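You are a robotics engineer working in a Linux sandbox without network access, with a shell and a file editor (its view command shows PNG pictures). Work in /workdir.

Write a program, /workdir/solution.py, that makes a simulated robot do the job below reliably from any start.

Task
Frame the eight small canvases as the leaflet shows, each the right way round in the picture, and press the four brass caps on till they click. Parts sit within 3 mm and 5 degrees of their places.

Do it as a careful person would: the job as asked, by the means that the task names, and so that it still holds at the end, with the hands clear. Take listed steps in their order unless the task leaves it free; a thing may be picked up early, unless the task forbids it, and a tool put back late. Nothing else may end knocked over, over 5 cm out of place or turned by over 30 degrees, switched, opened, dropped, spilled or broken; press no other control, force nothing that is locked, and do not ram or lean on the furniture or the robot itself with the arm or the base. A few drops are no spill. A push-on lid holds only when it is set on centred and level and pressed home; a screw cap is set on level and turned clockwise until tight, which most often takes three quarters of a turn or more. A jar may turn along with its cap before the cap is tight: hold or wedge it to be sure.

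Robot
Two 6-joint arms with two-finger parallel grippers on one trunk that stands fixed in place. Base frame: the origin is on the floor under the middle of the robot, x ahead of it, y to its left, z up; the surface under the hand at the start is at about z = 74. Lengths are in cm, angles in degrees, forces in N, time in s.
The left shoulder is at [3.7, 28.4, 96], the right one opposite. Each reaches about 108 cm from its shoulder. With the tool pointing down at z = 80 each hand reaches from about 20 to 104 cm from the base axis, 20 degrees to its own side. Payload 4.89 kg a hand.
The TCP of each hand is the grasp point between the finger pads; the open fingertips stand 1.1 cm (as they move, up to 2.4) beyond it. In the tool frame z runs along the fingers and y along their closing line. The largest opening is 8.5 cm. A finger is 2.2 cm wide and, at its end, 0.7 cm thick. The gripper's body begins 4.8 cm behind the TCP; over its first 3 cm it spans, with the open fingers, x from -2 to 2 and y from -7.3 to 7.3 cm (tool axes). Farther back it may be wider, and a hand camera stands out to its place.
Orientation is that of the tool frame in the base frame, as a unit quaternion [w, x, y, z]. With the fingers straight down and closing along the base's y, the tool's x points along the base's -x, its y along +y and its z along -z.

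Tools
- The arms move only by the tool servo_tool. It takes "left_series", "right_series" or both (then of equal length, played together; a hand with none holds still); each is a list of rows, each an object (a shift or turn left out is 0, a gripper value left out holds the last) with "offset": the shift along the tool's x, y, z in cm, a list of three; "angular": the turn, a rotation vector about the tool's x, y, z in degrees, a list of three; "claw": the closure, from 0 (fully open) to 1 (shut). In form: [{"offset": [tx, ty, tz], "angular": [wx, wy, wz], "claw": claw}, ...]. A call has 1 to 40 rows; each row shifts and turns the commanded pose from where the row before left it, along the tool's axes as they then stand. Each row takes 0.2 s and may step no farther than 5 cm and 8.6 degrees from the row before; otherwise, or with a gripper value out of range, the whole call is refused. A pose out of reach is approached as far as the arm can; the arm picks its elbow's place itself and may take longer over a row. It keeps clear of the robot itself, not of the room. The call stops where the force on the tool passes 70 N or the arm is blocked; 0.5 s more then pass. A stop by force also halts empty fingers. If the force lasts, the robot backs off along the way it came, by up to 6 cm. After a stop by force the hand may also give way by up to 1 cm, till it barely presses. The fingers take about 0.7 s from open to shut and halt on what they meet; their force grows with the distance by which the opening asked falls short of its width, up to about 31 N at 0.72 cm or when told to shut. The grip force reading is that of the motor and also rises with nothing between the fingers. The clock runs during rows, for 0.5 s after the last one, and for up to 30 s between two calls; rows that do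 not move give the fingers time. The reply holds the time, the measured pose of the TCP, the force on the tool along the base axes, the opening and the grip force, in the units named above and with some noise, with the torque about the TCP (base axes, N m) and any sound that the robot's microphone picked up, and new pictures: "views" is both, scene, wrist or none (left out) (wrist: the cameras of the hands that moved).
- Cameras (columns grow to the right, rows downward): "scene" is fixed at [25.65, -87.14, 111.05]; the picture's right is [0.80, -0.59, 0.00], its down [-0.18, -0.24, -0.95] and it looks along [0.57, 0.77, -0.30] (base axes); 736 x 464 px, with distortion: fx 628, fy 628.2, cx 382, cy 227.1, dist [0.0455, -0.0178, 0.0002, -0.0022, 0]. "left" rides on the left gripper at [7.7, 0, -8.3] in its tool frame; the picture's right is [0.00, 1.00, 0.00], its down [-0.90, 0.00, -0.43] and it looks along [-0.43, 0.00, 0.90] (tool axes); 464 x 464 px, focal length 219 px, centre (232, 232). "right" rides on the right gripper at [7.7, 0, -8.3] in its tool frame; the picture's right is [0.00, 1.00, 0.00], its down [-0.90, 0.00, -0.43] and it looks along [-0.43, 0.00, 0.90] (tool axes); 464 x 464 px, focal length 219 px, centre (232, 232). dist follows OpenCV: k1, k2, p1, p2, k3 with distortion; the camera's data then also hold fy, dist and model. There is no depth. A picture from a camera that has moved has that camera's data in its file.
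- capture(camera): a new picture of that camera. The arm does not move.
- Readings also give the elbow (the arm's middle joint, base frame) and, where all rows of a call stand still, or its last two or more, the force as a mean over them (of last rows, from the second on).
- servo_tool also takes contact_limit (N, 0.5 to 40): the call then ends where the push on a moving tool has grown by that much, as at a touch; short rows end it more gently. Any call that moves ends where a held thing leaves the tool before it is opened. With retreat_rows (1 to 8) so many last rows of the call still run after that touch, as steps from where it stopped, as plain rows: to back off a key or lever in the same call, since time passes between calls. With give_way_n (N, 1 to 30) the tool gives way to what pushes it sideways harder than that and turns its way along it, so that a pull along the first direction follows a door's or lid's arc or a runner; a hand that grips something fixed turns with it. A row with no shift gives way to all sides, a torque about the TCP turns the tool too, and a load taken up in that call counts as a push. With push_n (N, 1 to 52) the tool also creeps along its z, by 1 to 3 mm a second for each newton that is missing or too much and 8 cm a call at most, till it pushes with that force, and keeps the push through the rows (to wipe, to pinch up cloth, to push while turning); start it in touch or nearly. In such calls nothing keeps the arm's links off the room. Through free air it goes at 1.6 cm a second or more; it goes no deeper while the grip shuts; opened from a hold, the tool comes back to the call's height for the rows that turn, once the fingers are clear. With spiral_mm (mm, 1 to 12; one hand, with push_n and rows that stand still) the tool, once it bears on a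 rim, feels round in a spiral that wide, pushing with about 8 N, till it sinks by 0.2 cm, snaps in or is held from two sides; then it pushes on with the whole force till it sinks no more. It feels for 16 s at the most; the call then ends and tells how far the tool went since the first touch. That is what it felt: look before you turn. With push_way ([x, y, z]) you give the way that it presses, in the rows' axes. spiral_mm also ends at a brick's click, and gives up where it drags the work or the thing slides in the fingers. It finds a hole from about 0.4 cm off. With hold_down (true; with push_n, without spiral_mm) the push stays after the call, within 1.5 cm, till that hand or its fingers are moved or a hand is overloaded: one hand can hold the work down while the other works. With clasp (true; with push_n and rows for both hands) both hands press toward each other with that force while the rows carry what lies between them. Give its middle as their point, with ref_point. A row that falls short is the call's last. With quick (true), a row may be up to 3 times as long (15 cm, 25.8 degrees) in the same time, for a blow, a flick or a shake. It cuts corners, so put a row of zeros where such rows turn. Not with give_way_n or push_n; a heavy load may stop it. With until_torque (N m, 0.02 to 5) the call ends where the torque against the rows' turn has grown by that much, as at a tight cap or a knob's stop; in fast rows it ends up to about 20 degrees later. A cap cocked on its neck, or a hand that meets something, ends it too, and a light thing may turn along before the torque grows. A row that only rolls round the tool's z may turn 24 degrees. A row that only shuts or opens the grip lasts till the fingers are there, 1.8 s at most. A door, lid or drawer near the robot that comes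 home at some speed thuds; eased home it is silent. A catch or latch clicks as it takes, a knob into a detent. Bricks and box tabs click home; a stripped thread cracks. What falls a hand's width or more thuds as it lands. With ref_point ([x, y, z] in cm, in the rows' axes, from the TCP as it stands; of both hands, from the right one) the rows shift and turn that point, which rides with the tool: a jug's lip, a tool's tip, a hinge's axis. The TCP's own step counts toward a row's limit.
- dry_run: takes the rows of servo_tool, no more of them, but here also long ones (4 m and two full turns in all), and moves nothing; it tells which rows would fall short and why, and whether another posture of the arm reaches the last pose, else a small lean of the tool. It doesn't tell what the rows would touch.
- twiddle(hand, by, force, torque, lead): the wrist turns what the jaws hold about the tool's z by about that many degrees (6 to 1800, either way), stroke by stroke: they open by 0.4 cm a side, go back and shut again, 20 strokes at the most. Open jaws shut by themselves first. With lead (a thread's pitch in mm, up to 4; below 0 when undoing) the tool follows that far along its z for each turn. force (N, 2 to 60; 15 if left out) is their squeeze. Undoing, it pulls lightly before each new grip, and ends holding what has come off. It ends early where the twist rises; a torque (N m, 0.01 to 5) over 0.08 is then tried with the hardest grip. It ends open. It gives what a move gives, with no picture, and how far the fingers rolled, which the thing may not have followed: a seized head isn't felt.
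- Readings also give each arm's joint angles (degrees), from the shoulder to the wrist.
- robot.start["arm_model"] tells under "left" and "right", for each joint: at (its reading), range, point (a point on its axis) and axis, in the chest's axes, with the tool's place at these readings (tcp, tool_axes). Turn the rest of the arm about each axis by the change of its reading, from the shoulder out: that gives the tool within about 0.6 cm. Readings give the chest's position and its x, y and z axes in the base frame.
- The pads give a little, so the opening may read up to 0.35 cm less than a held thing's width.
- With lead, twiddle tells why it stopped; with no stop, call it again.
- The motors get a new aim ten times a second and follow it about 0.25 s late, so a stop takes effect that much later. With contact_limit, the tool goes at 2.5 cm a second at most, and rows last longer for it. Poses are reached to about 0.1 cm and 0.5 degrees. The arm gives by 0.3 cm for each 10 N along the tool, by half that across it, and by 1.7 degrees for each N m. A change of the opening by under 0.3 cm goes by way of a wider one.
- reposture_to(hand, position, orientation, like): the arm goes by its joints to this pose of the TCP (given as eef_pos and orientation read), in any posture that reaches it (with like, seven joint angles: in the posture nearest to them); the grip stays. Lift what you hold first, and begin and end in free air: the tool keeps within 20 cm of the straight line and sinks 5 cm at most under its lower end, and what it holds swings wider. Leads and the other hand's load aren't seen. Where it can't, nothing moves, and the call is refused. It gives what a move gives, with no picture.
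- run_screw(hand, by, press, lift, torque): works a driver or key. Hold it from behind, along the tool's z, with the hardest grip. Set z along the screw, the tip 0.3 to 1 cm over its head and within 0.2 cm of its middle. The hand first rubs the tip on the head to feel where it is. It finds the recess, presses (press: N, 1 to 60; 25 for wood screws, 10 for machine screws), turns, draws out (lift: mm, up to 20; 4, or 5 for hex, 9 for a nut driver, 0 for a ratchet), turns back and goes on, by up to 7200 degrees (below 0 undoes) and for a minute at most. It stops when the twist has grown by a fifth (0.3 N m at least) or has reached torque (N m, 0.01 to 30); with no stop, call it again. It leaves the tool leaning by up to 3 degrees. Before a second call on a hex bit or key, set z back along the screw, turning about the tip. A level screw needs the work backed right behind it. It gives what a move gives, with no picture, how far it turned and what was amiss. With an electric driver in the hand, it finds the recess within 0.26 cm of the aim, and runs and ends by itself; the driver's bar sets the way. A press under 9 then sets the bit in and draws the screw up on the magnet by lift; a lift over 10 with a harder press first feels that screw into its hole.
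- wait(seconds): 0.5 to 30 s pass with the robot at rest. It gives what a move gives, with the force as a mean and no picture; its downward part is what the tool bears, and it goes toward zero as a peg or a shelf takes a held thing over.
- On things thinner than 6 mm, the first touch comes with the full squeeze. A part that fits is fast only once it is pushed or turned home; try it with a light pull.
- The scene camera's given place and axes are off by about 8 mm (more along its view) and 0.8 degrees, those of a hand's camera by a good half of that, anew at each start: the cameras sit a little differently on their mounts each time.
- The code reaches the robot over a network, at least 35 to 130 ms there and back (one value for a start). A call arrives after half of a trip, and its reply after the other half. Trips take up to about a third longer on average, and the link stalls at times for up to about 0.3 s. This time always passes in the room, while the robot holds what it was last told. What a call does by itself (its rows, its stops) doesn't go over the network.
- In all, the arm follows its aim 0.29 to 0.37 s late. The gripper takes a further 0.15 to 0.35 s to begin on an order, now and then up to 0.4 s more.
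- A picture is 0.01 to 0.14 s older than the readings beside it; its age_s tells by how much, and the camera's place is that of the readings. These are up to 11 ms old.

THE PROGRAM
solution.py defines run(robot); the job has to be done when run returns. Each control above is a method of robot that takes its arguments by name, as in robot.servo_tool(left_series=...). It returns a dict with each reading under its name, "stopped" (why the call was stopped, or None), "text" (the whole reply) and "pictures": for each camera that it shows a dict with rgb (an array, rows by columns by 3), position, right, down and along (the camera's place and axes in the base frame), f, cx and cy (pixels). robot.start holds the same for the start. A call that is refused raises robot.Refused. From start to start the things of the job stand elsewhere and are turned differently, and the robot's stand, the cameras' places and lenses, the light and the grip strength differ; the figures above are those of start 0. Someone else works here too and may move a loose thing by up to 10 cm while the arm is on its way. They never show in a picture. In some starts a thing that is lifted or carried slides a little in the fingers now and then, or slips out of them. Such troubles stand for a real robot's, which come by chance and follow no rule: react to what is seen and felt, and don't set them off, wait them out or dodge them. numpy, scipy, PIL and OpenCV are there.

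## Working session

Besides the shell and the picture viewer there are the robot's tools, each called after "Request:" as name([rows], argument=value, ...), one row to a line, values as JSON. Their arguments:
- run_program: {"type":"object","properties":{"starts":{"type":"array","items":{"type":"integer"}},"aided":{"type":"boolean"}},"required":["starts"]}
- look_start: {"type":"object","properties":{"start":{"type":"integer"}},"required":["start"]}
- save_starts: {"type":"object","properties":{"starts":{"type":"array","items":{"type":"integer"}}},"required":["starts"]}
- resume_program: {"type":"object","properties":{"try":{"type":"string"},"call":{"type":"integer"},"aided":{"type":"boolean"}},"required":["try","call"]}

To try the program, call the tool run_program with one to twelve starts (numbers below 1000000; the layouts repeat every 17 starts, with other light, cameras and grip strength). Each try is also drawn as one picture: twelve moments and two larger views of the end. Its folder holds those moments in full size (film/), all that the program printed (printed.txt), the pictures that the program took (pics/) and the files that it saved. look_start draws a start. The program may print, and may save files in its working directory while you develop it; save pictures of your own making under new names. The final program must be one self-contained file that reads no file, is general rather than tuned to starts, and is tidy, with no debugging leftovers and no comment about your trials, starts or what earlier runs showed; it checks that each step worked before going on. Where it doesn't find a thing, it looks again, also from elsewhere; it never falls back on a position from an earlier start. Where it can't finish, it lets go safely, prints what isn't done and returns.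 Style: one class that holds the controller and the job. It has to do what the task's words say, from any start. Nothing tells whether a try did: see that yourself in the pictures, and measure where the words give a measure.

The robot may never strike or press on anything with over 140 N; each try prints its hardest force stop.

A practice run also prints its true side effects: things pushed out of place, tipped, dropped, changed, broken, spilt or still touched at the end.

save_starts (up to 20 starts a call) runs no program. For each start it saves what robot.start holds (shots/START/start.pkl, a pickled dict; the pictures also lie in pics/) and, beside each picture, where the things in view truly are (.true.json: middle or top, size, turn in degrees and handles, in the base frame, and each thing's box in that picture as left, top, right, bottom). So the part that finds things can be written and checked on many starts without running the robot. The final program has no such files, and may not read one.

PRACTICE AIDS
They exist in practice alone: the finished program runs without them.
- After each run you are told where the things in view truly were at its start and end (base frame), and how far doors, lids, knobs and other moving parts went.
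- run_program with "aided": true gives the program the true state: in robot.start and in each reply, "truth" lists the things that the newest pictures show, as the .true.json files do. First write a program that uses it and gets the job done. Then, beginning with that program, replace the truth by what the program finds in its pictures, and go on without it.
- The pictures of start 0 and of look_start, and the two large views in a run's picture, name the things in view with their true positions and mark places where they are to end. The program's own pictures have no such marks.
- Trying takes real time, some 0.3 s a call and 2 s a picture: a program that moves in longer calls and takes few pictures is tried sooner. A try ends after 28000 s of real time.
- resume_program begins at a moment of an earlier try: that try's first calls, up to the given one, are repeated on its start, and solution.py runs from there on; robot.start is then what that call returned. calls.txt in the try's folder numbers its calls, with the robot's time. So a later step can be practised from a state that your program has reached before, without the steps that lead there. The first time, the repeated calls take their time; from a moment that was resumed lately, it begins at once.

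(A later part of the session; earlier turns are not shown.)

View /workdir/runs/018_start9/film.png

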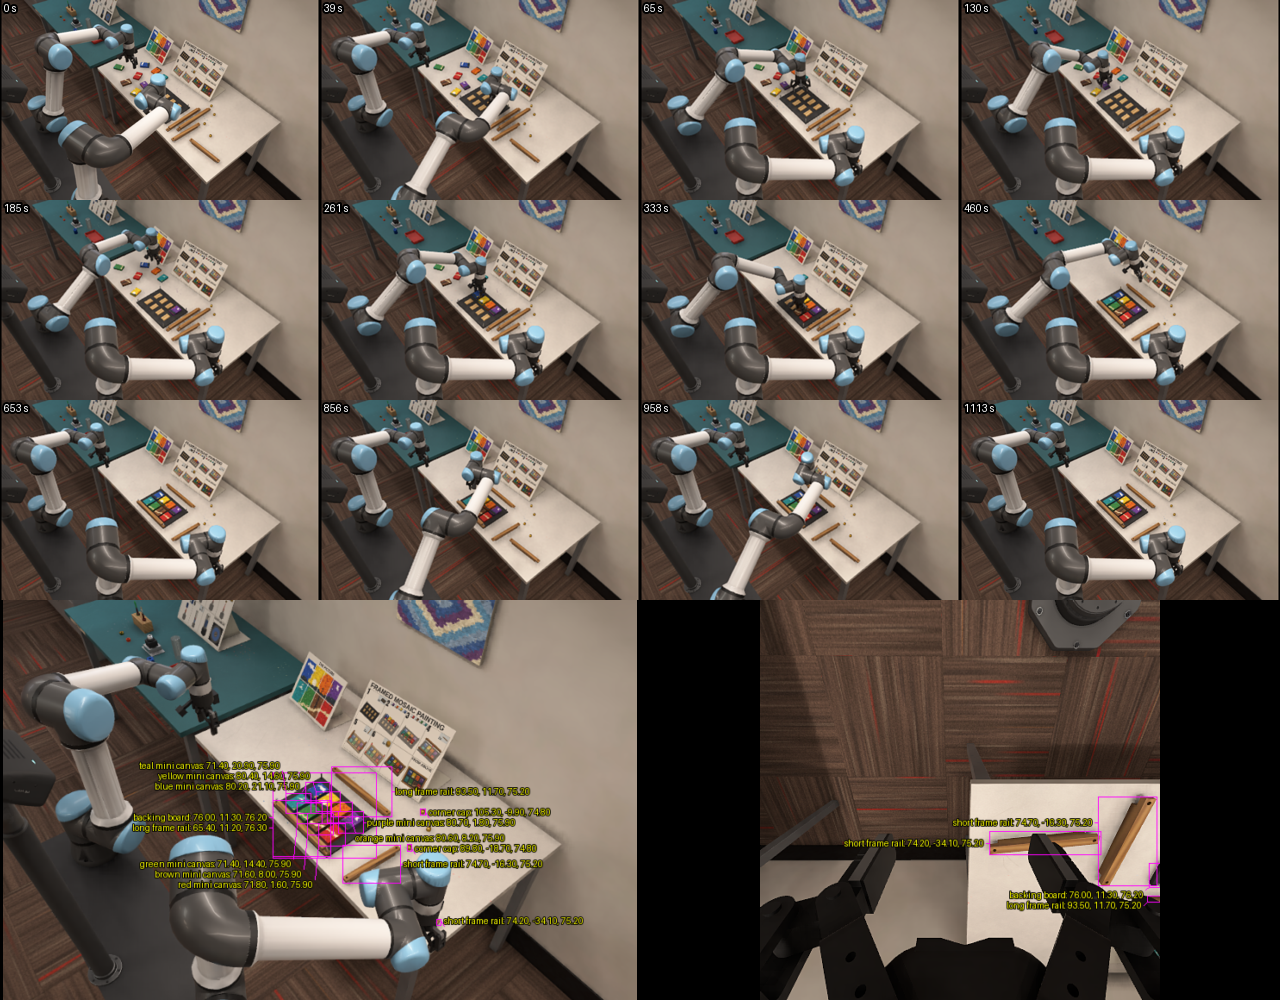

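```bash
cd /workdir/dev; cat a_head.py b_geo.py
```

```text
"""Frame eight mini canvases on their backing board and press the corner caps on.

Lengths are in cm, angles in degrees. A pose is a 4 x 4 matrix in the base frame. A thing's
own frame has its origin under its middle, z up and, for the board and rails, x lengthwise.
"""
from itertools import product
from types import SimpleNamespace

import cv2
import numpy as np
from scipy.spatial import ConvexHull, cKDTree
from scipy.spatial.transform import Rotation

TABLE = 74.0
ROOM = ((50, 122), (-80, 84))
SURVEYS = ((70, 6), (78, 14), (62, -4))
SIDES = {'left': 1, 'right': -1}
OPEN = 8.55
CAMERA = (7.7, 0.0, -8.3)
CAMERA_AXES = np.array([[0, -0.9023, -0.4311], [1, 0, 0], [0, -0.4311, 0.9023]])

# The kit.
BOARD = (30.8, 23.0, 1.06)
BLOCK = (3.3, 5.8, 0.95)
CANVAS = (5.06, 7.56, 1.53)
RAILS = {'long rail': (30.86, 1.96, 2.33), 'short rail': (23.06, 1.96, 2.33)}
CAP = (1.7, 1.7, 1.6)
SLOTS = [(x, y) for y in (4.45, -4.45) for x in (-9.6, -3.2, 3.2, 9.6)]
PINS = [(x, y) for x in (-14.45, 14.45) for y in (-10.55, 10.55)]
PIN_TOP = 4.4

# The picture in reading order, the order in which the leaflet lays it, and a sketch of it.
COLOURS = ['blue', 'yellow', 'orange', 'purple', 'teal', 'green', 'brown', 'red']
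LAYING = ['purple', 'orange', 'yellow', 'blue', 'red', 'brown', 'green', 'teal']
SKETCH = """
bbbbbbbbbb yyyyyyyyyy yyoooooooo pppppppppp
bbb.bbb.bb yyyyyyyyyy yooooooooo ppppp..ppp
bb.......b yyyyyyyyyy oooooooooo ppppp..ppp
b......... .yyyyyyyyy oooooooooo ppppp...pp
bbbbb..... .yyyyyyyyy oooooooooo oppppp..pp
bbbbbbbbbb yyyyyyyyyo oooooooooo oppppppppp
bbbbbbbbbb yyyyyyyyyo oooooooooo pppppppppp
bbbbbbbbbb yyyyyyyyyy oooooooooo pppppppppp
bbbbbbbbbb yyyyyyyyyy oooooooooo oppppppppp
bbbbbbbbbb yy.....yyy oooooooooo pppppppppp
bbbbbbbbbb yy.....yyy oooo#ooooo pppppppppp
bbbbbbbbby yy.....yyy yooooooooo pp#pp#####
bb####bbby yyy....o## oooooooooo p#########
########by ooy####### ###o##oo## ##########
########## ########## ########## ##########
tttttttttt tggggggggg nnnn#nnnnn rrrrrrrrrr
ttttt-tttt tggggggggg nnnn#nnnnn rrrrrrrrrr
ttttt-tttt tggggggggg nnnn##nnnn rrrrrrrrrr
tttt..tttt tggggggggg nnnn#nnnnn rrrrrrrrrr
ttt...tttt gggggggggg nnnn#nnnnn rrrrrrrrrr
tttttttttt gggggggggg nnnn#nnnnn rrrrr-rrr-
tttttttttt gggggggggg nnnnn#nnnn rrr-------
tttttttttt gggggggggg nnnn##nn-- ----------
tttttttttt gggggggggg nnnn#nn--- -rrrrrrrrr
tttttttttt gggggggggg nnnnn----- rrrrrrrrrr
tttttttttg gggggggggg nnn-n--nnn rrrrrrrrrr
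tttttttttg ggggggg--g -------nnn rrrrrrrrrr
tttttttttg gg-------- ---nnnnnnn rrrrrrrrrr
ttttttttgg g---g---g- nnnnnnnnnn rrrrrrrrrr
ttttttttg- ----gggggg nnnnnnnnnn rrrrrrrrrr
"""
LETTERS = dict(zip('byoptgnr.-#', COLOURS + ['white', 'cream', 'slate']))

# How things look in a picture that is scaled to make the table white.
PAINTS = {
    'table': (0.9, 0.9, 0.9), 'board': (0.28, 0.28, 0.28), 'hole': (0.3, 0.3, 0.3),
    'block': (0.9, 0.75, 0.54), 'rail': (0.76, 0.57, 0.37), 'brass': (0.55, 0.42, 0.15),
    'steel': (0.5, 0.5, 0.5), 'blue': (0.26, 0.41, 0.82), 'yellow': (1.05, 0.92, 0.3),
    'orange': (1.02, 0.52, 0.2), 'purple': (0.51, 0.34, 0.7), 'teal': (0.22, 0.65, 0.7),
    'green': (0.35, 0.65, 0.39), 'brown': (0.57, 0.41, 0.31), 'red': (0.9, 0.27, 0.26),
    'white': (1.08, 1.08, 1.08), 'cream': (1.05, 0.98, 0.78), 'slate': (0.26, 0.29, 0.33),
}

# Edges are told by their change of hue more than of brightness, which shadows upset.
SHADE_IGNORED = {'board': [0.9], 'rail': [0.9], 'canvas': [0.0, 0.9], 'cap': [0.0, 0.9]}
CLEAR_EDGE = {'board': 0.05, 'rail': 0.05, 'canvas': 0.05, 'cap': 0.14}

# How far a fit may move a pose: along and about the thing's x, y and z.
STEADY = np.array([0.03, 0.03, 0, 0, 0, 0.12])
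SEATED = np.array([0.2, 0.2, 0, 0, 0, 1])
LYING = np.array([2, 2, 0, 0, 0, 15])
FALLEN = {'board': LYING, 'canvas': np.array([2, 2, 1, 12, 12, 15]),
          'rail': np.array([2, 2, 1, 2, 6, 15]), 'cap': np.array([2, 2, 1, 0, 0, 0])}
GRIPPED = {'rail': np.array([0.03, 0.1, 0.3, 0, 0, 0.6]), 'cap': np.array([0.02, 0.02, 0.3, 0, 0, 0])}
SLID = {'rail': np.array([0.8, 0.1, 0.3, 0, 6, 0.6]), 'cap': np.array([0.1, 0.1, 0.6, 0, 0, 0])}

# How far a fitted part can be from the middle of its place.
PLAY = np.array([0.12, 0.12, 0, 0, 0, 0.4])

# Heights above the table at which a fallen part may lie, and shifts (x, y, yaw) from which a
# fit is tried anew.
LEVELS = (0.0, 1.0, 2.0, 3.0)
RESTARTS = {'board': list(product((0, 1.2, -1.2), (0, 1.2, -1.2), (0, 2.5, -2.5))),
            'rail': [(0, 0, 0), (1.5, 0, 0), (-1.5, 0, 0)], 'canvas': [(0, 0, 0)], 'cap': [(0, 0, 0)]}


# ---------------------------------------------------------------- geometry

def flat(x=0.0, y=0.0, z=0.0, yaw=0.0):
    """The level pose at a point, turned about z."""
    c, s = np.cos(np.radians(yaw)), np.sin(np.radians(yaw))
    return np.array([[c, -s, 0, x], [s, c, 0, y], [0, 0, 1, z], [0, 0, 0, 1.0]])


def framed(place, axes):
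    pose = np.eye(4)
    pose[:3, :3], pose[:3, 3] = axes, place
    return pose


def stepped(step):
    """The pose made of a shift and a rotation vector, six numbers in all."""
    return framed(step[:3], Rotation.from_rotvec(np.array(step[3:], float), degrees=True).as_matrix())


def step_between(first, second):
    """The shift and rotation vector, in the first pose's axes, that lead to the second."""
    step = inverse(first) @ second
    return np.r_[step[:3, 3], Rotation.from_matrix(step[:3, :3]).as_rotvec(degrees=True)]


def inverse(pose):
    return framed(-pose[:3, 3] @ pose[:3, :3], pose[:3, :3].T)


def carried(pose, points):
    return np.asarray(points) @ pose[:3, :3].T + pose[:3, 3]


def raised(pose, by):
    return flat(z=by) @ pose


def yaw_of(pose):
    return np.degrees(np.arctan2(pose[1, 0] - pose[0, 1], pose[0, 0] + pose[1, 1]))


def levelled(pose, z):
    return flat(*pose[:2, 3], z, yaw_of(pose))


def tilt_of(pose):
    return np.degrees(np.arccos(np.clip(pose[2, 2], -1, 1)))


def wrapped(angle):
    return (angle + 180) % 360 - 180


def unit(vectors):
    return vectors / (np.linalg.norm(vectors, axis=-1, keepdims=True) + 1e-12)


def ramp(values, zero, one):
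    return np.clip((values - zero) / (one - zero), 0, 1)


def margins(polygon, points):
    """How far points lie inside a convex polygon, given by the equations of its sides."""
    return -(points[:, :2] @ polygon[:, :2].T + polygon[:, 2]).max(1)


def corners(low, high):
    return np.array(list(product(*zip(low, high))), float)


def slab(size, x=0.0, y=0.0, z=0.0):
    """The corners of a box that stands on the given point."""
    length, width, height = size
    return corners((x - length / 2, y - width / 2, z), (x + length / 2, y + width / 2, z + height))


def ring(radius, x, y, z, count=16):
    angles = np.arange(count) * 2 * np.pi / count
    return np.c_[x + radius * np.cos(angles), y + radius * np.sin(angles), np.full(count, z)]


# ---------------------------------------------------------------- models of the parts

def ridge_points(points, spacing=0.2):
    """Rows of (point, direction, two face normals) along the edges of a convex solid."""
    hull = ConvexHull(points)
    rows = []
    for face, others in enumerate(hull.neighbors):
        for corner, other in enumerate(others):
            normals = hull.equations[[face, other], :3]
            if face < other and normals[0] @ normals[1] < 0.9999:
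                a, b = points[np.delete(hull.simplices[face], corner)]
                length = np.linalg.norm(b - a)
                count = int(np.clip(length / spacing, 1, 60))
                ends = min(0.15 / length, 0.3)
                shares = ends + (1 - 2 * ends) * (np.arange(count) + 0.5) / count
                rows += [[a + share * (b - a), unit(b - a), *normals] for share in shares]
    return np.array(rows)


def skin_points(low, high):
    """Points all over a box, 0.7 apart at most."""
    lines = [np.linspace(a, b, int((b - a) / 0.7) + 2) for a, b in zip(low, high)]
    points = np.array(list(product(*lines)))
    return points[((points == low) | (points == high)).any(1)]


def new_thing(name, kind, size, solids, holes=(), screens=()):
    """A thing made of convex solids, each given as (corner points, paint).

    Holes are (x, z) of their rims in the first solid. Screens are further solids whose edges
    are not used to find the thing.
    """
    ridges = [(ridge_points(points), index) for index, (points, _) in enumerate(solids)]
    for x, z in holes:
        out = ring(1.0, 0, 0, 0, 24)
        up = np.tile((0, 0, 1.0), (24, 1))
        ridges.append((np.stack([(x, 0, z) + 0.385 * out, np.cross(up, out), up, -up - 0.01 * out], 1), -1))
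    solids = [*solids, *screens]
    return SimpleNamespace(
        name=name, kind=kind, size=np.array(size), solids=solids, pose=None, place=None, face=None, troubles=0,
        skin=np.concatenate([skin_points(points.min(0), points.max(0)) for points, _ in solids]),
        low=np.array([points.min(0) for points, _ in solids]),
        high=np.array([points.max(0) for points, _ in solids]),
        paints=np.array([PAINTS[paint] for _, paint in solids]),
        ridges=np.concatenate([rows for rows, _ in ridges]),
        owners=np.concatenate([np.full(len(rows), index) for rows, index in ridges]))


def new_board(pose=None, fitted=()):
    """The board with its blocks and pins and the parts that are fitted to it."""
    length, width, height = BLOCK
    solids = [(slab(BOARD), 'board')]
    for x, y in SLOTS:
        foot = slab((length, width, height - 0.3), x, y, BOARD[2])
        crown = slab((length - 0.33, width - 0.33, height), x, y, BOARD[2])
        solids.append((np.r_[foot, crown], 'block'))
    screens = [(slab((0.55, 0.55, PIN_TOP - BOARD[2]), x, y, BOARD[2]), 'steel') for x, y in PINS]
    for part in fitted:
        (solids if part.kind == 'rail' else screens).extend(
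            (carried(part.place, points), paint) for points, paint in part.solids)
    board = new_thing('board', 'board', BOARD, solids, screens=screens)
    crisp = (board.owners == 0) | (board.ridges[:, 0, 2] > BOARD[2] + height - 0.31)
    board.pose, board.ridges, board.owners = pose, board.ridges[crisp], board.owners[crisp]
    return board


def new_canvas(colour):
    canvas = new_thing(colour, 'canvas', CANVAS, [(slab(CANVAS), colour)])
    row, column = divmod(COLOURS.index(colour), 4)
    lines = SKETCH.split()[60 * row + column:60 * (row + 1):4]
    canvas.sketch = np.float32([[PAINTS[LETTERS[letter]] for letter in line] for line in lines])
    return canvas


def new_rail(name):
    """A long rail has its half laps below, a short one above."""
    length, width, height = RAILS[name]
    lap = 0 if name == 'long rail' else height / 2
    solids = [(slab((length, width, height / 2), z=lap), 'rail'),
              (slab((length - 2 * width, width, height / 2), z=height / 2 - lap), 'rail')]
    holes = [(end * (length - width) / 2, lap + height / 2) for end in (-1, 1)]
    return new_thing(name, 'rail', RAILS[name], solids, holes)


def new_cap():
    profile = [(0.8, 0.0), (0.84, 0.2), (0.84, 1.13), (0.67, 1.36), (0.38, 1.52), (0.1, 1.57)]
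    points = np.concatenate([ring(radius, 0, 0, z, 24) for radius, z in profile])
    return new_thing('cap', 'cap', CAP, [(points, 'brass')])


# ---------------------------------------------------------------- arm and gripper

def fingertip(gap):
    """How far the fingertips stand beyond the TCP at this opening."""
    return np.sqrt(5.75 ** 2 - (gap / 2 - 0.55) ** 2) - 3.3


def pointing(x, y, z, yaw=0.0, lean=0.0, roll=0.0):
    """A tool pose with the fingers down. At yaw 0 the camera is on the -x side. Lean swings the
    fingertips away from the camera's side, roll swings them along the closing line."""
    return flat(x, y, z, yaw) @ stepped([0, 0, 0, 0, 180 - lean, 0]) @ stepped([0, 0, 0, roll, 0, 0])


def backed(tool, by):
    return tool @ flat(z=-by)


def camera_at(x, y, z, yaw=0.0, lean=0.0):
    """The tool pose that puts the hand's camera at a point."""
    return pointing(x, y, z, yaw, lean) @ inverse(flat(*CAMERA))


def gripper_boxes(least, most):
    """Low and high corners of boxes round one half of a gripper that opens from least to most."""
    inner, outer, tip = least / 2, most / 2, fingertip(least)
    return np.array([
        [(-1.1, inner, tip - 1.5), (1.1, outer + 0.7, tip)],
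        [(-1.1, inner, tip - 4.0), (1.1, outer + 1.5, tip - 1.4)],
        [(-2.0, 0.0, -4.8), (2.0, min(outer + 4.0, 7.3), tip - 4.2)],
        [(-2.0, 0.0, -7.8), (2.0, 7.3, -4.8)],
        [(-4.5, 0.0, -26.0), (4.5, 5.0, -7.0)],
        [(4.0, 0.0, -12.0), (10.6, 2.8, -7.0)]]).transpose(1, 0, 2)


def distance_to_boxes(points, low, high):
    """The least distance from any of the points to any of the boxes; below 0 if one is inside."""
    if not len(points):
        return np.inf
    beyond = np.maximum(low[:, None] - points, points - high[:, None])
    return (np.linalg.norm(np.maximum(beyond, 0), axis=2) + np.minimum(beyond.max(2), 0)).min()


def arm_measures(start, hand):
    """The few lengths of an arm that decide what it can reach."""
    model = start['arm_model'][hand]
    points, normal = np.array(model['point']), np.array(model['axis'][1])
    tcp = np.array(model['tcp'])
    along = unit(tcp - points[6])
    wrist = tcp + along * ((points[5] - tcp) @ along)

    def apart(a, b):
        return np.linalg.norm(np.cross(a - b, normal))

    return SimpleNamespace(
        base=points[0] + start['chest position'], side=(wrist - points[0]) @ normal,
        span=apart(points[1], points[3]) + apart(points[3], points[4]),
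        link=apart(points[4], wrist), tool=np.linalg.norm(tcp - wrist))


def posture(arm, tool):
    """The reach to spare, the heading of the arm's plane and the last joint's angle."""
    along = tool[:3, 2]
    wrist = tool[:3, 3] - arm.tool * along - arm.base
    heading = np.arctan2(wrist[1], wrist[0]) - np.arcsin(np.clip(arm.side / np.hypot(*wrist[:2]), -1, 1))
    ahead = np.array([np.cos(heading), np.sin(heading), 0.0])
    link = unit(-along[2] * ahead + (0, 0, along @ ahead))
    spare = arm.span - np.hypot((wrist - arm.link * link) @ ahead, wrist[2] - arm.link * link[2])
    return spare, np.degrees(heading), np.degrees(np.arctan2(-link @ tool[:3, 1], -link @ tool[:3, 0]))


def strain(arm, tool):
    """How awkward it is to work at a pose and a little above it; infinite if out of reach."""
    spare, _, roll = posture(arm, raised(tool, 5))
    spare = min(spare, posture(arm, backed(tool, 9))[0] + 1.5)
    if spare < 0.6 or abs(roll) > 168:
        return np.inf
    return 2 * np.exp(-spare / 1.2) + 0.5 * (roll / 150) ** 2


def drawn_in(arm, tool, by):
    """A pose moved towards the shoulder, but not close to it."""
    inward = (arm.base - tool[:3, 3]) * (1, 1, 0)
    return flat(*(np.clip(np.linalg.norm(inward) - 58, 0, by) * unit(inward))) @ tool


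def path(arm, start, goal, pace=4.5):
    """Poses from start to goal. The tool turns the way round that its last joint allows."""
    (_, *first), (_, *last) = posture(arm, start), posture(arm, goal)
    turn = sum(last) - sum(first)
    turn += wrapped(yaw_of(goal @ inverse(start)) - turn)
    rest = step_between(flat(yaw=turn) @ start, goal) * (0, 0, 0, 1, 1, 1)
    shift = goal[:3, 3] - start[:3, 3]
    count = int(max(np.linalg.norm(shift) / pace, (abs(turn) + np.linalg.norm(rest)) / 8) + 0.999) or 1
    return [framed(start[:3, 3] + share * shift,
                   (flat(yaw=share * turn) @ start @ stepped(share * rest))[:3, :3])
            for share in np.arange(1, count + 1) / count]


def grips(part):
    """Ways to hold a level part: the tool's pose in the part's frame, width, style and cost.

    Grips of one style leave the part sitting alike in the fingers. A rail is held towards one
    end, so that the hand's camera sees that end.
    """
    if part.kind == 'canvas':
        ways, low = [(90, CANVAS[0]), (270, CANVAS[0]), (0, CANVAS[1]), (180, CANVAS[1])], 0.7
    elif part.kind == 'rail':
        ways, low = [(0, part.size[1]), (180, part.size[1])], 1.05
    else:
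        ways, low = [(yaw, CAP[0]) for yaw in range(0, 360, 15)], 0.25
    slants = [(lean, 0) for lean in range(-42, 28, 6)]
    if part.kind == 'rail':
        slants += [(0, roll) for roll in (-28, -22, -16, -10, 10, 16, 22, 28)]
    found = []
    for (yaw, width), (lean, roll) in product(ways, slants):
        sine, cosine = np.sin(np.radians(lean)), np.cos(np.radians(lean))
        opening = min(width + 1.0, OPEN)
        ahead = 0.9 * sine
        height = low + (1.1 if part.kind == 'cap' else 0.6) * abs(sine)
        if part.kind == 'rail':
            above = 10.7 * cosine - 7.7 * sine + height - part.size[2]
            sight = 7.7 * cosine + 10.7 * sine + above * np.tan(np.radians(18 - lean))
            ahead = min(sight - part.size[0] / 2 - 0.3, 0.0)
        if roll:
            height, opening = 0.3 + 2.5 * abs(np.sin(np.radians(roll))), 3.8
        tool = backed(flat(yaw=yaw) @ pointing(ahead, 0, height, 0, lean, roll), fingertip(width))
        found.append(SimpleNamespace(
            tool=tool, width=width, opening=opening, rolled=bool(roll),
            style=(yaw if part.kind == 'canvas' else 0, lean, roll),
            cost=(lean / 20) ** 2 + 2.5 * (width > 7) + (10 + abs(roll) / 4) * bool(roll)))
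    return found
```

```bash
cd /workdir/dev; cat c_vis.py
```

```text
# ---------------------------------------------------------------- pictures

def project(view, points):
    """Pixels and depths of points in the base frame."""
    local = carried(inverse(view.pose), points)
    depth = np.maximum(local[..., 2], 0.05)
    return local[..., :2] / depth[..., None] * view.focal + view.centre, depth


def rays_through(view, pixels):
    """Base-frame rays of unit depth."""
    local = np.concatenate([(pixels - view.centre) / view.focal, np.ones_like(pixels[..., :1])], -1)
    return local @ view.pose[:3, :3].T


def sample(image, pixels):
    return cv2.remap(image, np.clip(pixels, -99, 999).astype(np.float32), None, cv2.INTER_LINEAR)


def clear_of_hand(view):
    """1 where the picture shows the room, 0 where it shows the gripper or its own border."""
    mask = np.zeros(view.image.shape[:2], np.float32)
    mask[2:385, 2:-2] = 1
    half, tip = view.gap / 2, fingertip(view.gap)
    pad = corners((-1.2, half - 0.04, tip - 4.2), (1.2, half + 1.6, tip + 0.15))
    links = np.r_[corners((-1.7, half, tip - 4.3), (1.7, 7.3, tip - 4.1)),
                  corners((-1.7, min(half, 0.45 + half / 2), -5.0), (1.7, 7.3, -4.8))]
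    for points, side in product((pad, links), (-1, 1)):
        pixels = project(view, carried(view.tool, points * (1, side, 1)))[0]
        cv2.fillConvexPoly(mask, cv2.convexHull(np.int32(pixels.round())), 0)
    return mask


def cast(view, pixels, things, own, owners):
    """Depth and paint of what is seen at each pixel, looking through that pixel's own solid.

    Beyond the table the paint is unknown.
    """
    eye, rays = view.pose[:3, 3], rays_through(view, pixels)
    ground = eye + rays * (TABLE - eye[2]) / rays[:, 2:]
    depth = np.full(len(rays), np.inf)
    paint = np.where(margins(view.table, ground)[:, None] > 0.3, PAINTS['table'], np.nan)
    for thing in things:
        start = carried(inverse(thing.pose), eye)
        way = rays @ thing.pose[:3, :3] + 1e-9
        first, second = (thing.low[:, None] - start) / way, (thing.high[:, None] - start) / way
        enter, leave = np.minimum(first, second).max(2), np.maximum(first, second).min(2)
        enter[(enter > leave) | (enter < 0)] = np.inf
        if thing is own:
            enter[owners, np.arange(len(rays))] = np.inf
        nearer = enter.min(0) < depth
        depth[nearer] = enter.min(0)[nearer]
        paint[nearer] = thing.paints[enter.argmin(0)[nearer]]
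    return depth, paint


def outline(view, thing, others):
    """The thing's visible outline: points, pixels, outward normals and expected colour steps."""
    eye = view.pose[:3, 3]
    points = carried(thing.pose, thing.ridges[:, 0])
    along, first, second = (thing.ridges[:, 1:] @ thing.pose[:3, :3].T).transpose(1, 0, 2)
    sight = points - eye
    pixels, depth = project(view, points)
    keep = ((sight * first).sum(1) * (sight * second).sum(1) < 0) & (depth > 2)
    keep &= sample(view.clear, pixels[None])[0] > 0.99
    points, pixels, depth, along, first, second, sight, owners = (
        values[keep] for values in (points, pixels, depth, along, first, second, sight, thing.owners))
    if not len(points):
        return points, pixels, pixels, points
    across = np.cross(along, sight)
    across *= np.sign((across * (first + second)).sum(1))[:, None]
    normals = unit((across @ view.pose[:3, :3])[:, :2])
    in_hole = owners < 0
    owners = np.maximum(owners, 0)
    hits = [cast(view, pixels + out * normals, [thing] + others, thing, owners) for out in (0.0, 1.0, 3.5, -3.5)]
    behind = np.where(in_hole[:, None], PAINTS['hole'], hits[1][1])
    steps = behind - thing.paints[owners]
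    keep = (hits[0][0] > depth - 0.15) & (hits[3][0] > depth - 1.5)
    keep &= np.linalg.norm(steps, axis=1) > 0.15
    keep &= in_hole | (hits[1][1] == hits[2][1]).all(1)
    keep &= (sample(view.clear, np.array([pixels - 3 * normals, pixels + 3 * normals])) > 0.99).all(0)
    shade = (~in_hole * steps.mean(1))[:, None]
    steps = np.stack([steps - share * shade for share in SHADE_IGNORED[thing.kind]], 1)
    return points[keep], pixels[keep], normals[keep], unit(steps[keep])


def edge_offsets(view, pixels, normals, steps, reach):
    """How far along its normal each expected edge really lies, and how strong it is."""
    out = np.arange(-reach - 2.25, reach + 2.3, 0.5)
    lines = pixels[:, None] + normals[:, None] * out[:, None]
    sideways = (normals[:, ::-1] * (1, -1))[:, None]
    profile = sum(sample(view.image, lines + k * sideways) for k in (-1, 0, 1)) / 3
    clear = sample(view.clear, lines) > 0.99
    rise = np.einsum('nkc,nsc->nks', profile[:, 3:] - profile[:, :-3], steps).max(2)
    rise *= clear[:, 3:] & clear[:, :-3]
    out = (out[3:] + out[:-3]) / 2
    peak = (rise * np.exp(-0.5 * (out / reach) ** 2) * (abs(out) <= reach)).argmax(1)
    strength = rise[np.arange(len(rise)), peak]
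    weight = np.maximum(rise - 0.5 * strength[:, None], 0) * (abs(out - out[peak, None]) <= 1.5)
    return (weight @ out) / (weight.sum(1) + 1e-9), strength


def pixel_slopes(view, pose, points, normals):
    """How a thing's points move along normals in the picture with its pose and the camera's."""
    local = carried(inverse(view.pose), points)
    slope = np.c_[normals, -(normals * local[:, :2]).sum(1) / local[:, 2]] * view.focal / local[:, 2:]
    own_slope = slope @ view.pose[:3, :3].T @ pose[:3, :3]
    return np.c_[own_slope, np.radians(np.cross(carried(inverse(pose), points), own_slope)),
                 -slope, -np.radians(np.cross(local, slope))]


def edge_terms(view, thing, others, reach):
    """Offsets of a thing's outline in a picture, with their weights and slopes."""
    points, pixels, normals, steps = outline(view, thing, others)
    if not len(points):
        return np.zeros(0), np.zeros(0), np.zeros((0, 12))
    offsets, strength = edge_offsets(view, pixels, normals, steps, reach)
    weights = ramp(strength / CLEAR_EDGE[thing.kind], 0.3, 1)
    return offsets, weights, pixel_slopes(view, thing.pose, points, normals)


def face_points(cells):
    """The points of a canvas's face at (column, row) of a grid of 1 mm cells."""
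    return np.insert((cells - (25, 37.5)) * (0.1, -0.1), 2, CANVAS[2], axis=-1)


def face_seen(view, pose, margin=0):
    """A canvas's face as the picture shows it at this pose, and where it is in clear view."""
    cells = np.dstack(np.meshgrid(np.arange(-margin, 51.0 + margin), np.arange(-margin, 76.0 + margin)))
    pixels = project(view, carried(pose, face_points(cells)))[0]
    return np.log(np.maximum(sample(view.image, pixels), 0) + 0.15), sample(view.clear, pixels) > 0.99


def brush_terms(view, canvas, others, reach):
    """Offsets of patches of a canvas's known brushwork in a picture, with weights and slopes."""
    reach = int(reach)
    (known, known_clear), (seen, clear) = canvas.face, face_seen(view, canvas.pose, reach)
    known, seen = (face - cv2.GaussianBlur(face, (0, 0), 2.5) for face in (known, seen))
    cells, shifts, scores = [], [], []
    for row, column in product(range(3, 61, 7), range(3, 36, 8)):
        patch = np.s_[row:row + 13, column:column + 13]
        if known_clear[patch].all() and clear[reach:, reach:][patch].all():
            around = seen[row:row + 13 + 2 * reach, column:column + 13 + 2 * reach]
            match = cv2.matchTemplate(around, known[patch], cv2.TM_CCOEFF_NORMED)
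            _, score, _, peak = cv2.minMaxLoc(cv2.resize(match, None, fx=5, fy=5, interpolation=cv2.INTER_LANCZOS4))
            cells.append((column + 6, row + 6))
            shifts.append((np.array(peak) - 2) / 5 - reach)
            scores.append(score)
    cells, shifts = np.reshape(cells, (-1, 2)), np.reshape(shifts, (-1, 2))
    points, found = (carried(canvas.pose, face_points(where)) for where in (cells, cells + shifts))
    offsets = project(view, found)[0] - project(view, points)[0]
    slopes = pixel_slopes(view, canvas.pose, points.repeat(2, 0), np.tile(np.eye(2), (len(points), 1)))
    return offsets.ravel(), ramp(np.repeat(scores, 2), 0.4, 0.7), slopes


def robust_step(offsets, weights, slopes, reach, drift, slack):
    """One Gauss-Newton step that discounts stray edges and keeps the drift within the slack.

    The slack is one amount for each unknown, or rows that each are a likely motion.
    """
    motions = np.diag(slack) if slack.ndim == 1 else slack
    prior = np.linalg.inv(motions.T @ motions + 1e-8 * np.eye(len(drift)))
    step = np.zeros(len(drift))
    for scale in (1.0, 0.5, 0.25, 0.25):
        trust = weights / (1 + ((offsets - slopes @ step) / (scale * reach)) ** 2) ** 2
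        normal = slopes.T @ (slopes * trust[:, None]) + prior
        step = np.linalg.solve(normal, slopes.T @ (trust * offsets) - prior @ drift)
    return step, np.sqrt(np.diag(np.linalg.inv(normal)))


def fit_model(thing, start, views, others, slack, reaches, terms_of=edge_terms):
    """Moves a model from a starting pose till it matches the pictures.

    The result tells the pose, which share of what should be visible was found (support), how
    many points should be visible (seen) and how uncertain the pose remains (spread).
    """
    model = SimpleNamespace(**vars(thing))
    model.pose = start
    for reach in reaches:
        terms = [terms_of(view, model, others, reach) for view in views]
        offsets, weights, slopes = (np.concatenate(values) for values in zip(*terms))
        step, spread = robust_step(offsets, weights, slopes[:, :6], reach,
                                   step_between(start, model.pose), slack)
        model.pose = model.pose @ stepped(step)
    allowed = np.maximum(1.2, 0.07 * np.linalg.norm(slopes[:, :3], axis=1))
    found = (abs(offsets - slopes[:, :6] @ step) < allowed) & (weights > 0.3)
    share = found.sum() / max(len(found), 1)
    ways = unit(slopes[:, :2])
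    sides = [sign * ways[:, axis] > 0.8 for axis in (0, 1) for sign in (-1, 1)]
    worst = min([found[side].mean() for side in sides if side.sum() >= 6], default=share)
    return SimpleNamespace(pose=model.pose, support=(share + worst) / 2, seen=len(found), spread=spread)


def resemblance(canvas, pose, view):
    """How well the face seen at a pose matches the canvas's share of the sketch, up to 1."""
    face, clear = face_seen(view, pose)
    clear = np.pad(np.float32(clear[2:-2, 2:-2]), 2)[..., None]

    def pattern(logs):
        fine, coarse = (cv2.GaussianBlur(logs * clear, (0, 0), width)
                        / (cv2.GaussianBlur(clear, (0, 0), width)[..., None] + 1e-6) for width in (2.5, 12))
        return unit(((fine - coarse) * clear).ravel())

    return pattern(face) @ pattern(np.log(cv2.resize(canvas.sketch, face.shape[1::-1]) + 0.15))


def likeness(image, kind):
    """What a search for this kind of thing looks at: -1 to 1, or the hues for a canvas."""
    red, green, blue = image.transpose(2, 0, 1)
    if kind == 'canvas':
        return np.dstack([red - green, (red + green) / 2 - blue, 0.5 * (image.mean(2) - 0.6)])
    if kind == 'board':
        return 2 * ramp(image.min(2), 0.65, 0.45) - 1
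    hue = (green - blue) / np.maximum(red - blue, 0.02)
    hue_fits = ramp(hue, 0.5, 0.6) if kind == 'cap' else ramp(hue, 0.25, 0.35) * ramp(hue, 0.8, 0.7)
    return 2 * ramp((red - blue) / (red + 0.1), 0.17, 0.3) * hue_fits - 1


def top_view(views, kind, grid, heights):
    """Likeness on a level grid: the least over the heights, mostly from the nearest pictures."""
    total, weights = 0.0, 1e-6
    for view in views:
        image = np.float32(likeness(view.image, kind))
        pixels = [project(view, grid + (0, 0, height))[0] for height in heights]
        clear = np.min([sample(view.clear, layer) for layer in pixels], 0) > 0.99
        weight = (clear * (30 / np.linalg.norm(grid - view.pose[:3, 3], axis=2)) ** 8)[..., None]
        total = total + weight * np.atleast_3d(np.min([sample(image, layer) for layer in pixels], 0))
        weights = weights + weight
    return np.float32(total / weights)


def level_grid(window, cell, level):
    (x0, x1), (y0, y1) = window
    return np.dstack(np.meshgrid(np.arange(x0, x1, cell), np.arange(y0, y1, cell), [level], indexing='ij'))


def sightings(thing, views, window, level):
    """Scores and poses on a level at which the pictures look most like the thing."""
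    length, width, height = thing.size
    cell = 0.25 if thing.kind == 'cap' else 0.5
    grid = level_grid(window, cell, level)
    heights = [height] if thing.kind == 'canvas' else [0.2, height / 2, height - 0.2]
    top = top_view(views, thing.kind, grid, heights)
    span = np.ceil((np.hypot(length, width) / 2 + 1) / cell) * cell
    around = level_grid([(-span, span + cell / 2)] * 2, cell, 0.0)
    yaws = {'cap': [0], 'canvas': range(0, 360, 10)}.get(thing.kind, range(0, 180, 2))
    scores = []
    for yaw in yaws:
        x, y, _ = carried(flat(yaw=-yaw), around).transpose(2, 0, 1)
        beyond = np.maximum(abs(x) - length / 2, abs(y) - width / 2)
        if thing.kind == 'cap':
            beyond = np.hypot(x, y) - length / 2
        inside, border = np.float32(beyond < -0.1), np.float32((beyond > 0.3) & (beyond < 1.2))
        if thing.kind == 'canvas':
            cells = np.dstack([(x / length + 0.5) * 10 - 0.5, (0.5 - y / width) * 15 - 0.5])
            hues = sample(likeness(thing.sketch, 'canvas'), np.clip(cells, 0, (9, 14))) * inside[..., None]
            match = sum(cv2.filter2D(top[..., k], -1, hues[..., k], borderType=0) for k in range(3))
            power = cv2.filter2D(np.square(top).sum(2), -1, inside, borderType=0)
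            scores.append(2 * match / (power + np.square(hues).sum()))
        else:
            stress = np.where(abs(x) > length / 2 - 1.2, 0.6 * length / width, 1.0).clip(1)
            kernel = sum(sign * stress * area / (stress * area).sum()
                         for sign, area in ((1, inside), (-1, border)))
            scores.append(cv2.filter2D(top, -1, kernel / 2, borderType=0))
    best, turn = np.max(scores, 0), np.argmax(scores, 0)
    peaks = np.argwhere((best >= cv2.dilate(best, np.ones((7, 7)))) & (best > 0.3))
    return [(best[peak], flat(*grid[peak], yaws[turn[peak]])) for peak in map(tuple, peaks)]


def table_outline(views):
    """The outline of the largest white, level area."""
    grid = level_grid(ROOM, 0.5, TABLE)
    white = np.uint8(top_view(views, 'board', grid, [0.0])[..., 0] < -0.5)
    white = cv2.morphologyEx(white, cv2.MORPH_OPEN, np.ones((3, 3)))
    contours, _ = cv2.findContours(white, cv2.RETR_EXTERNAL, cv2.CHAIN_APPROX_SIMPLE)
    hull = cv2.convexHull(max(contours, key=cv2.contourArea))[:, 0]
    return ConvexHull(grid[hull[:, 1], hull[:, 0], :2]).equations


def standing_points(views):
    """Points well above the table on which three neighbouring pictures agree: the leaflets."""
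    patch = np.dstack(np.meshgrid(np.arange(-4.0, 5), np.arange(-4.0, 5))).reshape(-1, 2)
    depths = 1 / np.linspace(1 / 18, 1 / 62, 150)
    found = [np.zeros((0, 3))]
    for view in views:
        grey = view.image.mean(2)
        pixels = cv2.goodFeaturesToTrack(grey, 250, 0.03, 5, mask=cv2.erode(np.uint8(view.clear), np.ones((9, 9))))
        if pixels is None:
            continue
        wanted = sample(grey, pixels + patch)
        wanted = unit(wanted - wanted.mean(1, keepdims=True))
        points = view.pose[:3, 3] + rays_through(view, pixels) * depths[:, None]
        scores = []
        for other in sorted(views, key=lambda v: np.linalg.norm(v.pose[:3, 3] - view.pose[:3, 3]))[1:5]:
            there = project(other, points)[0]
            seen = sample(other.image.mean(2), (there[:, :, None] + patch).reshape(len(points), -1, 2))
            seen = seen.reshape(*points.shape[:2], -1)
            match = np.einsum('ndp,np->nd', unit(seen - seen.mean(2, keepdims=True)), wanted)
            match = cv2.dilate(np.float32(match), np.ones((1, 3)))
            scores.append(match * (sample(other.clear, there) > 0.99))
        agreed = np.sort(scores, 0)[-2]
        found.append(points[np.arange(len(points)), agreed.argmax(1)][agreed.max(1) > 0.75])
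    points = np.concatenate(found)
    points = points[points[:, 2] > TABLE + 3]
    return points[cKDTree(points).query_ball_point(points, 2.5, return_length=True) >= 4]
```

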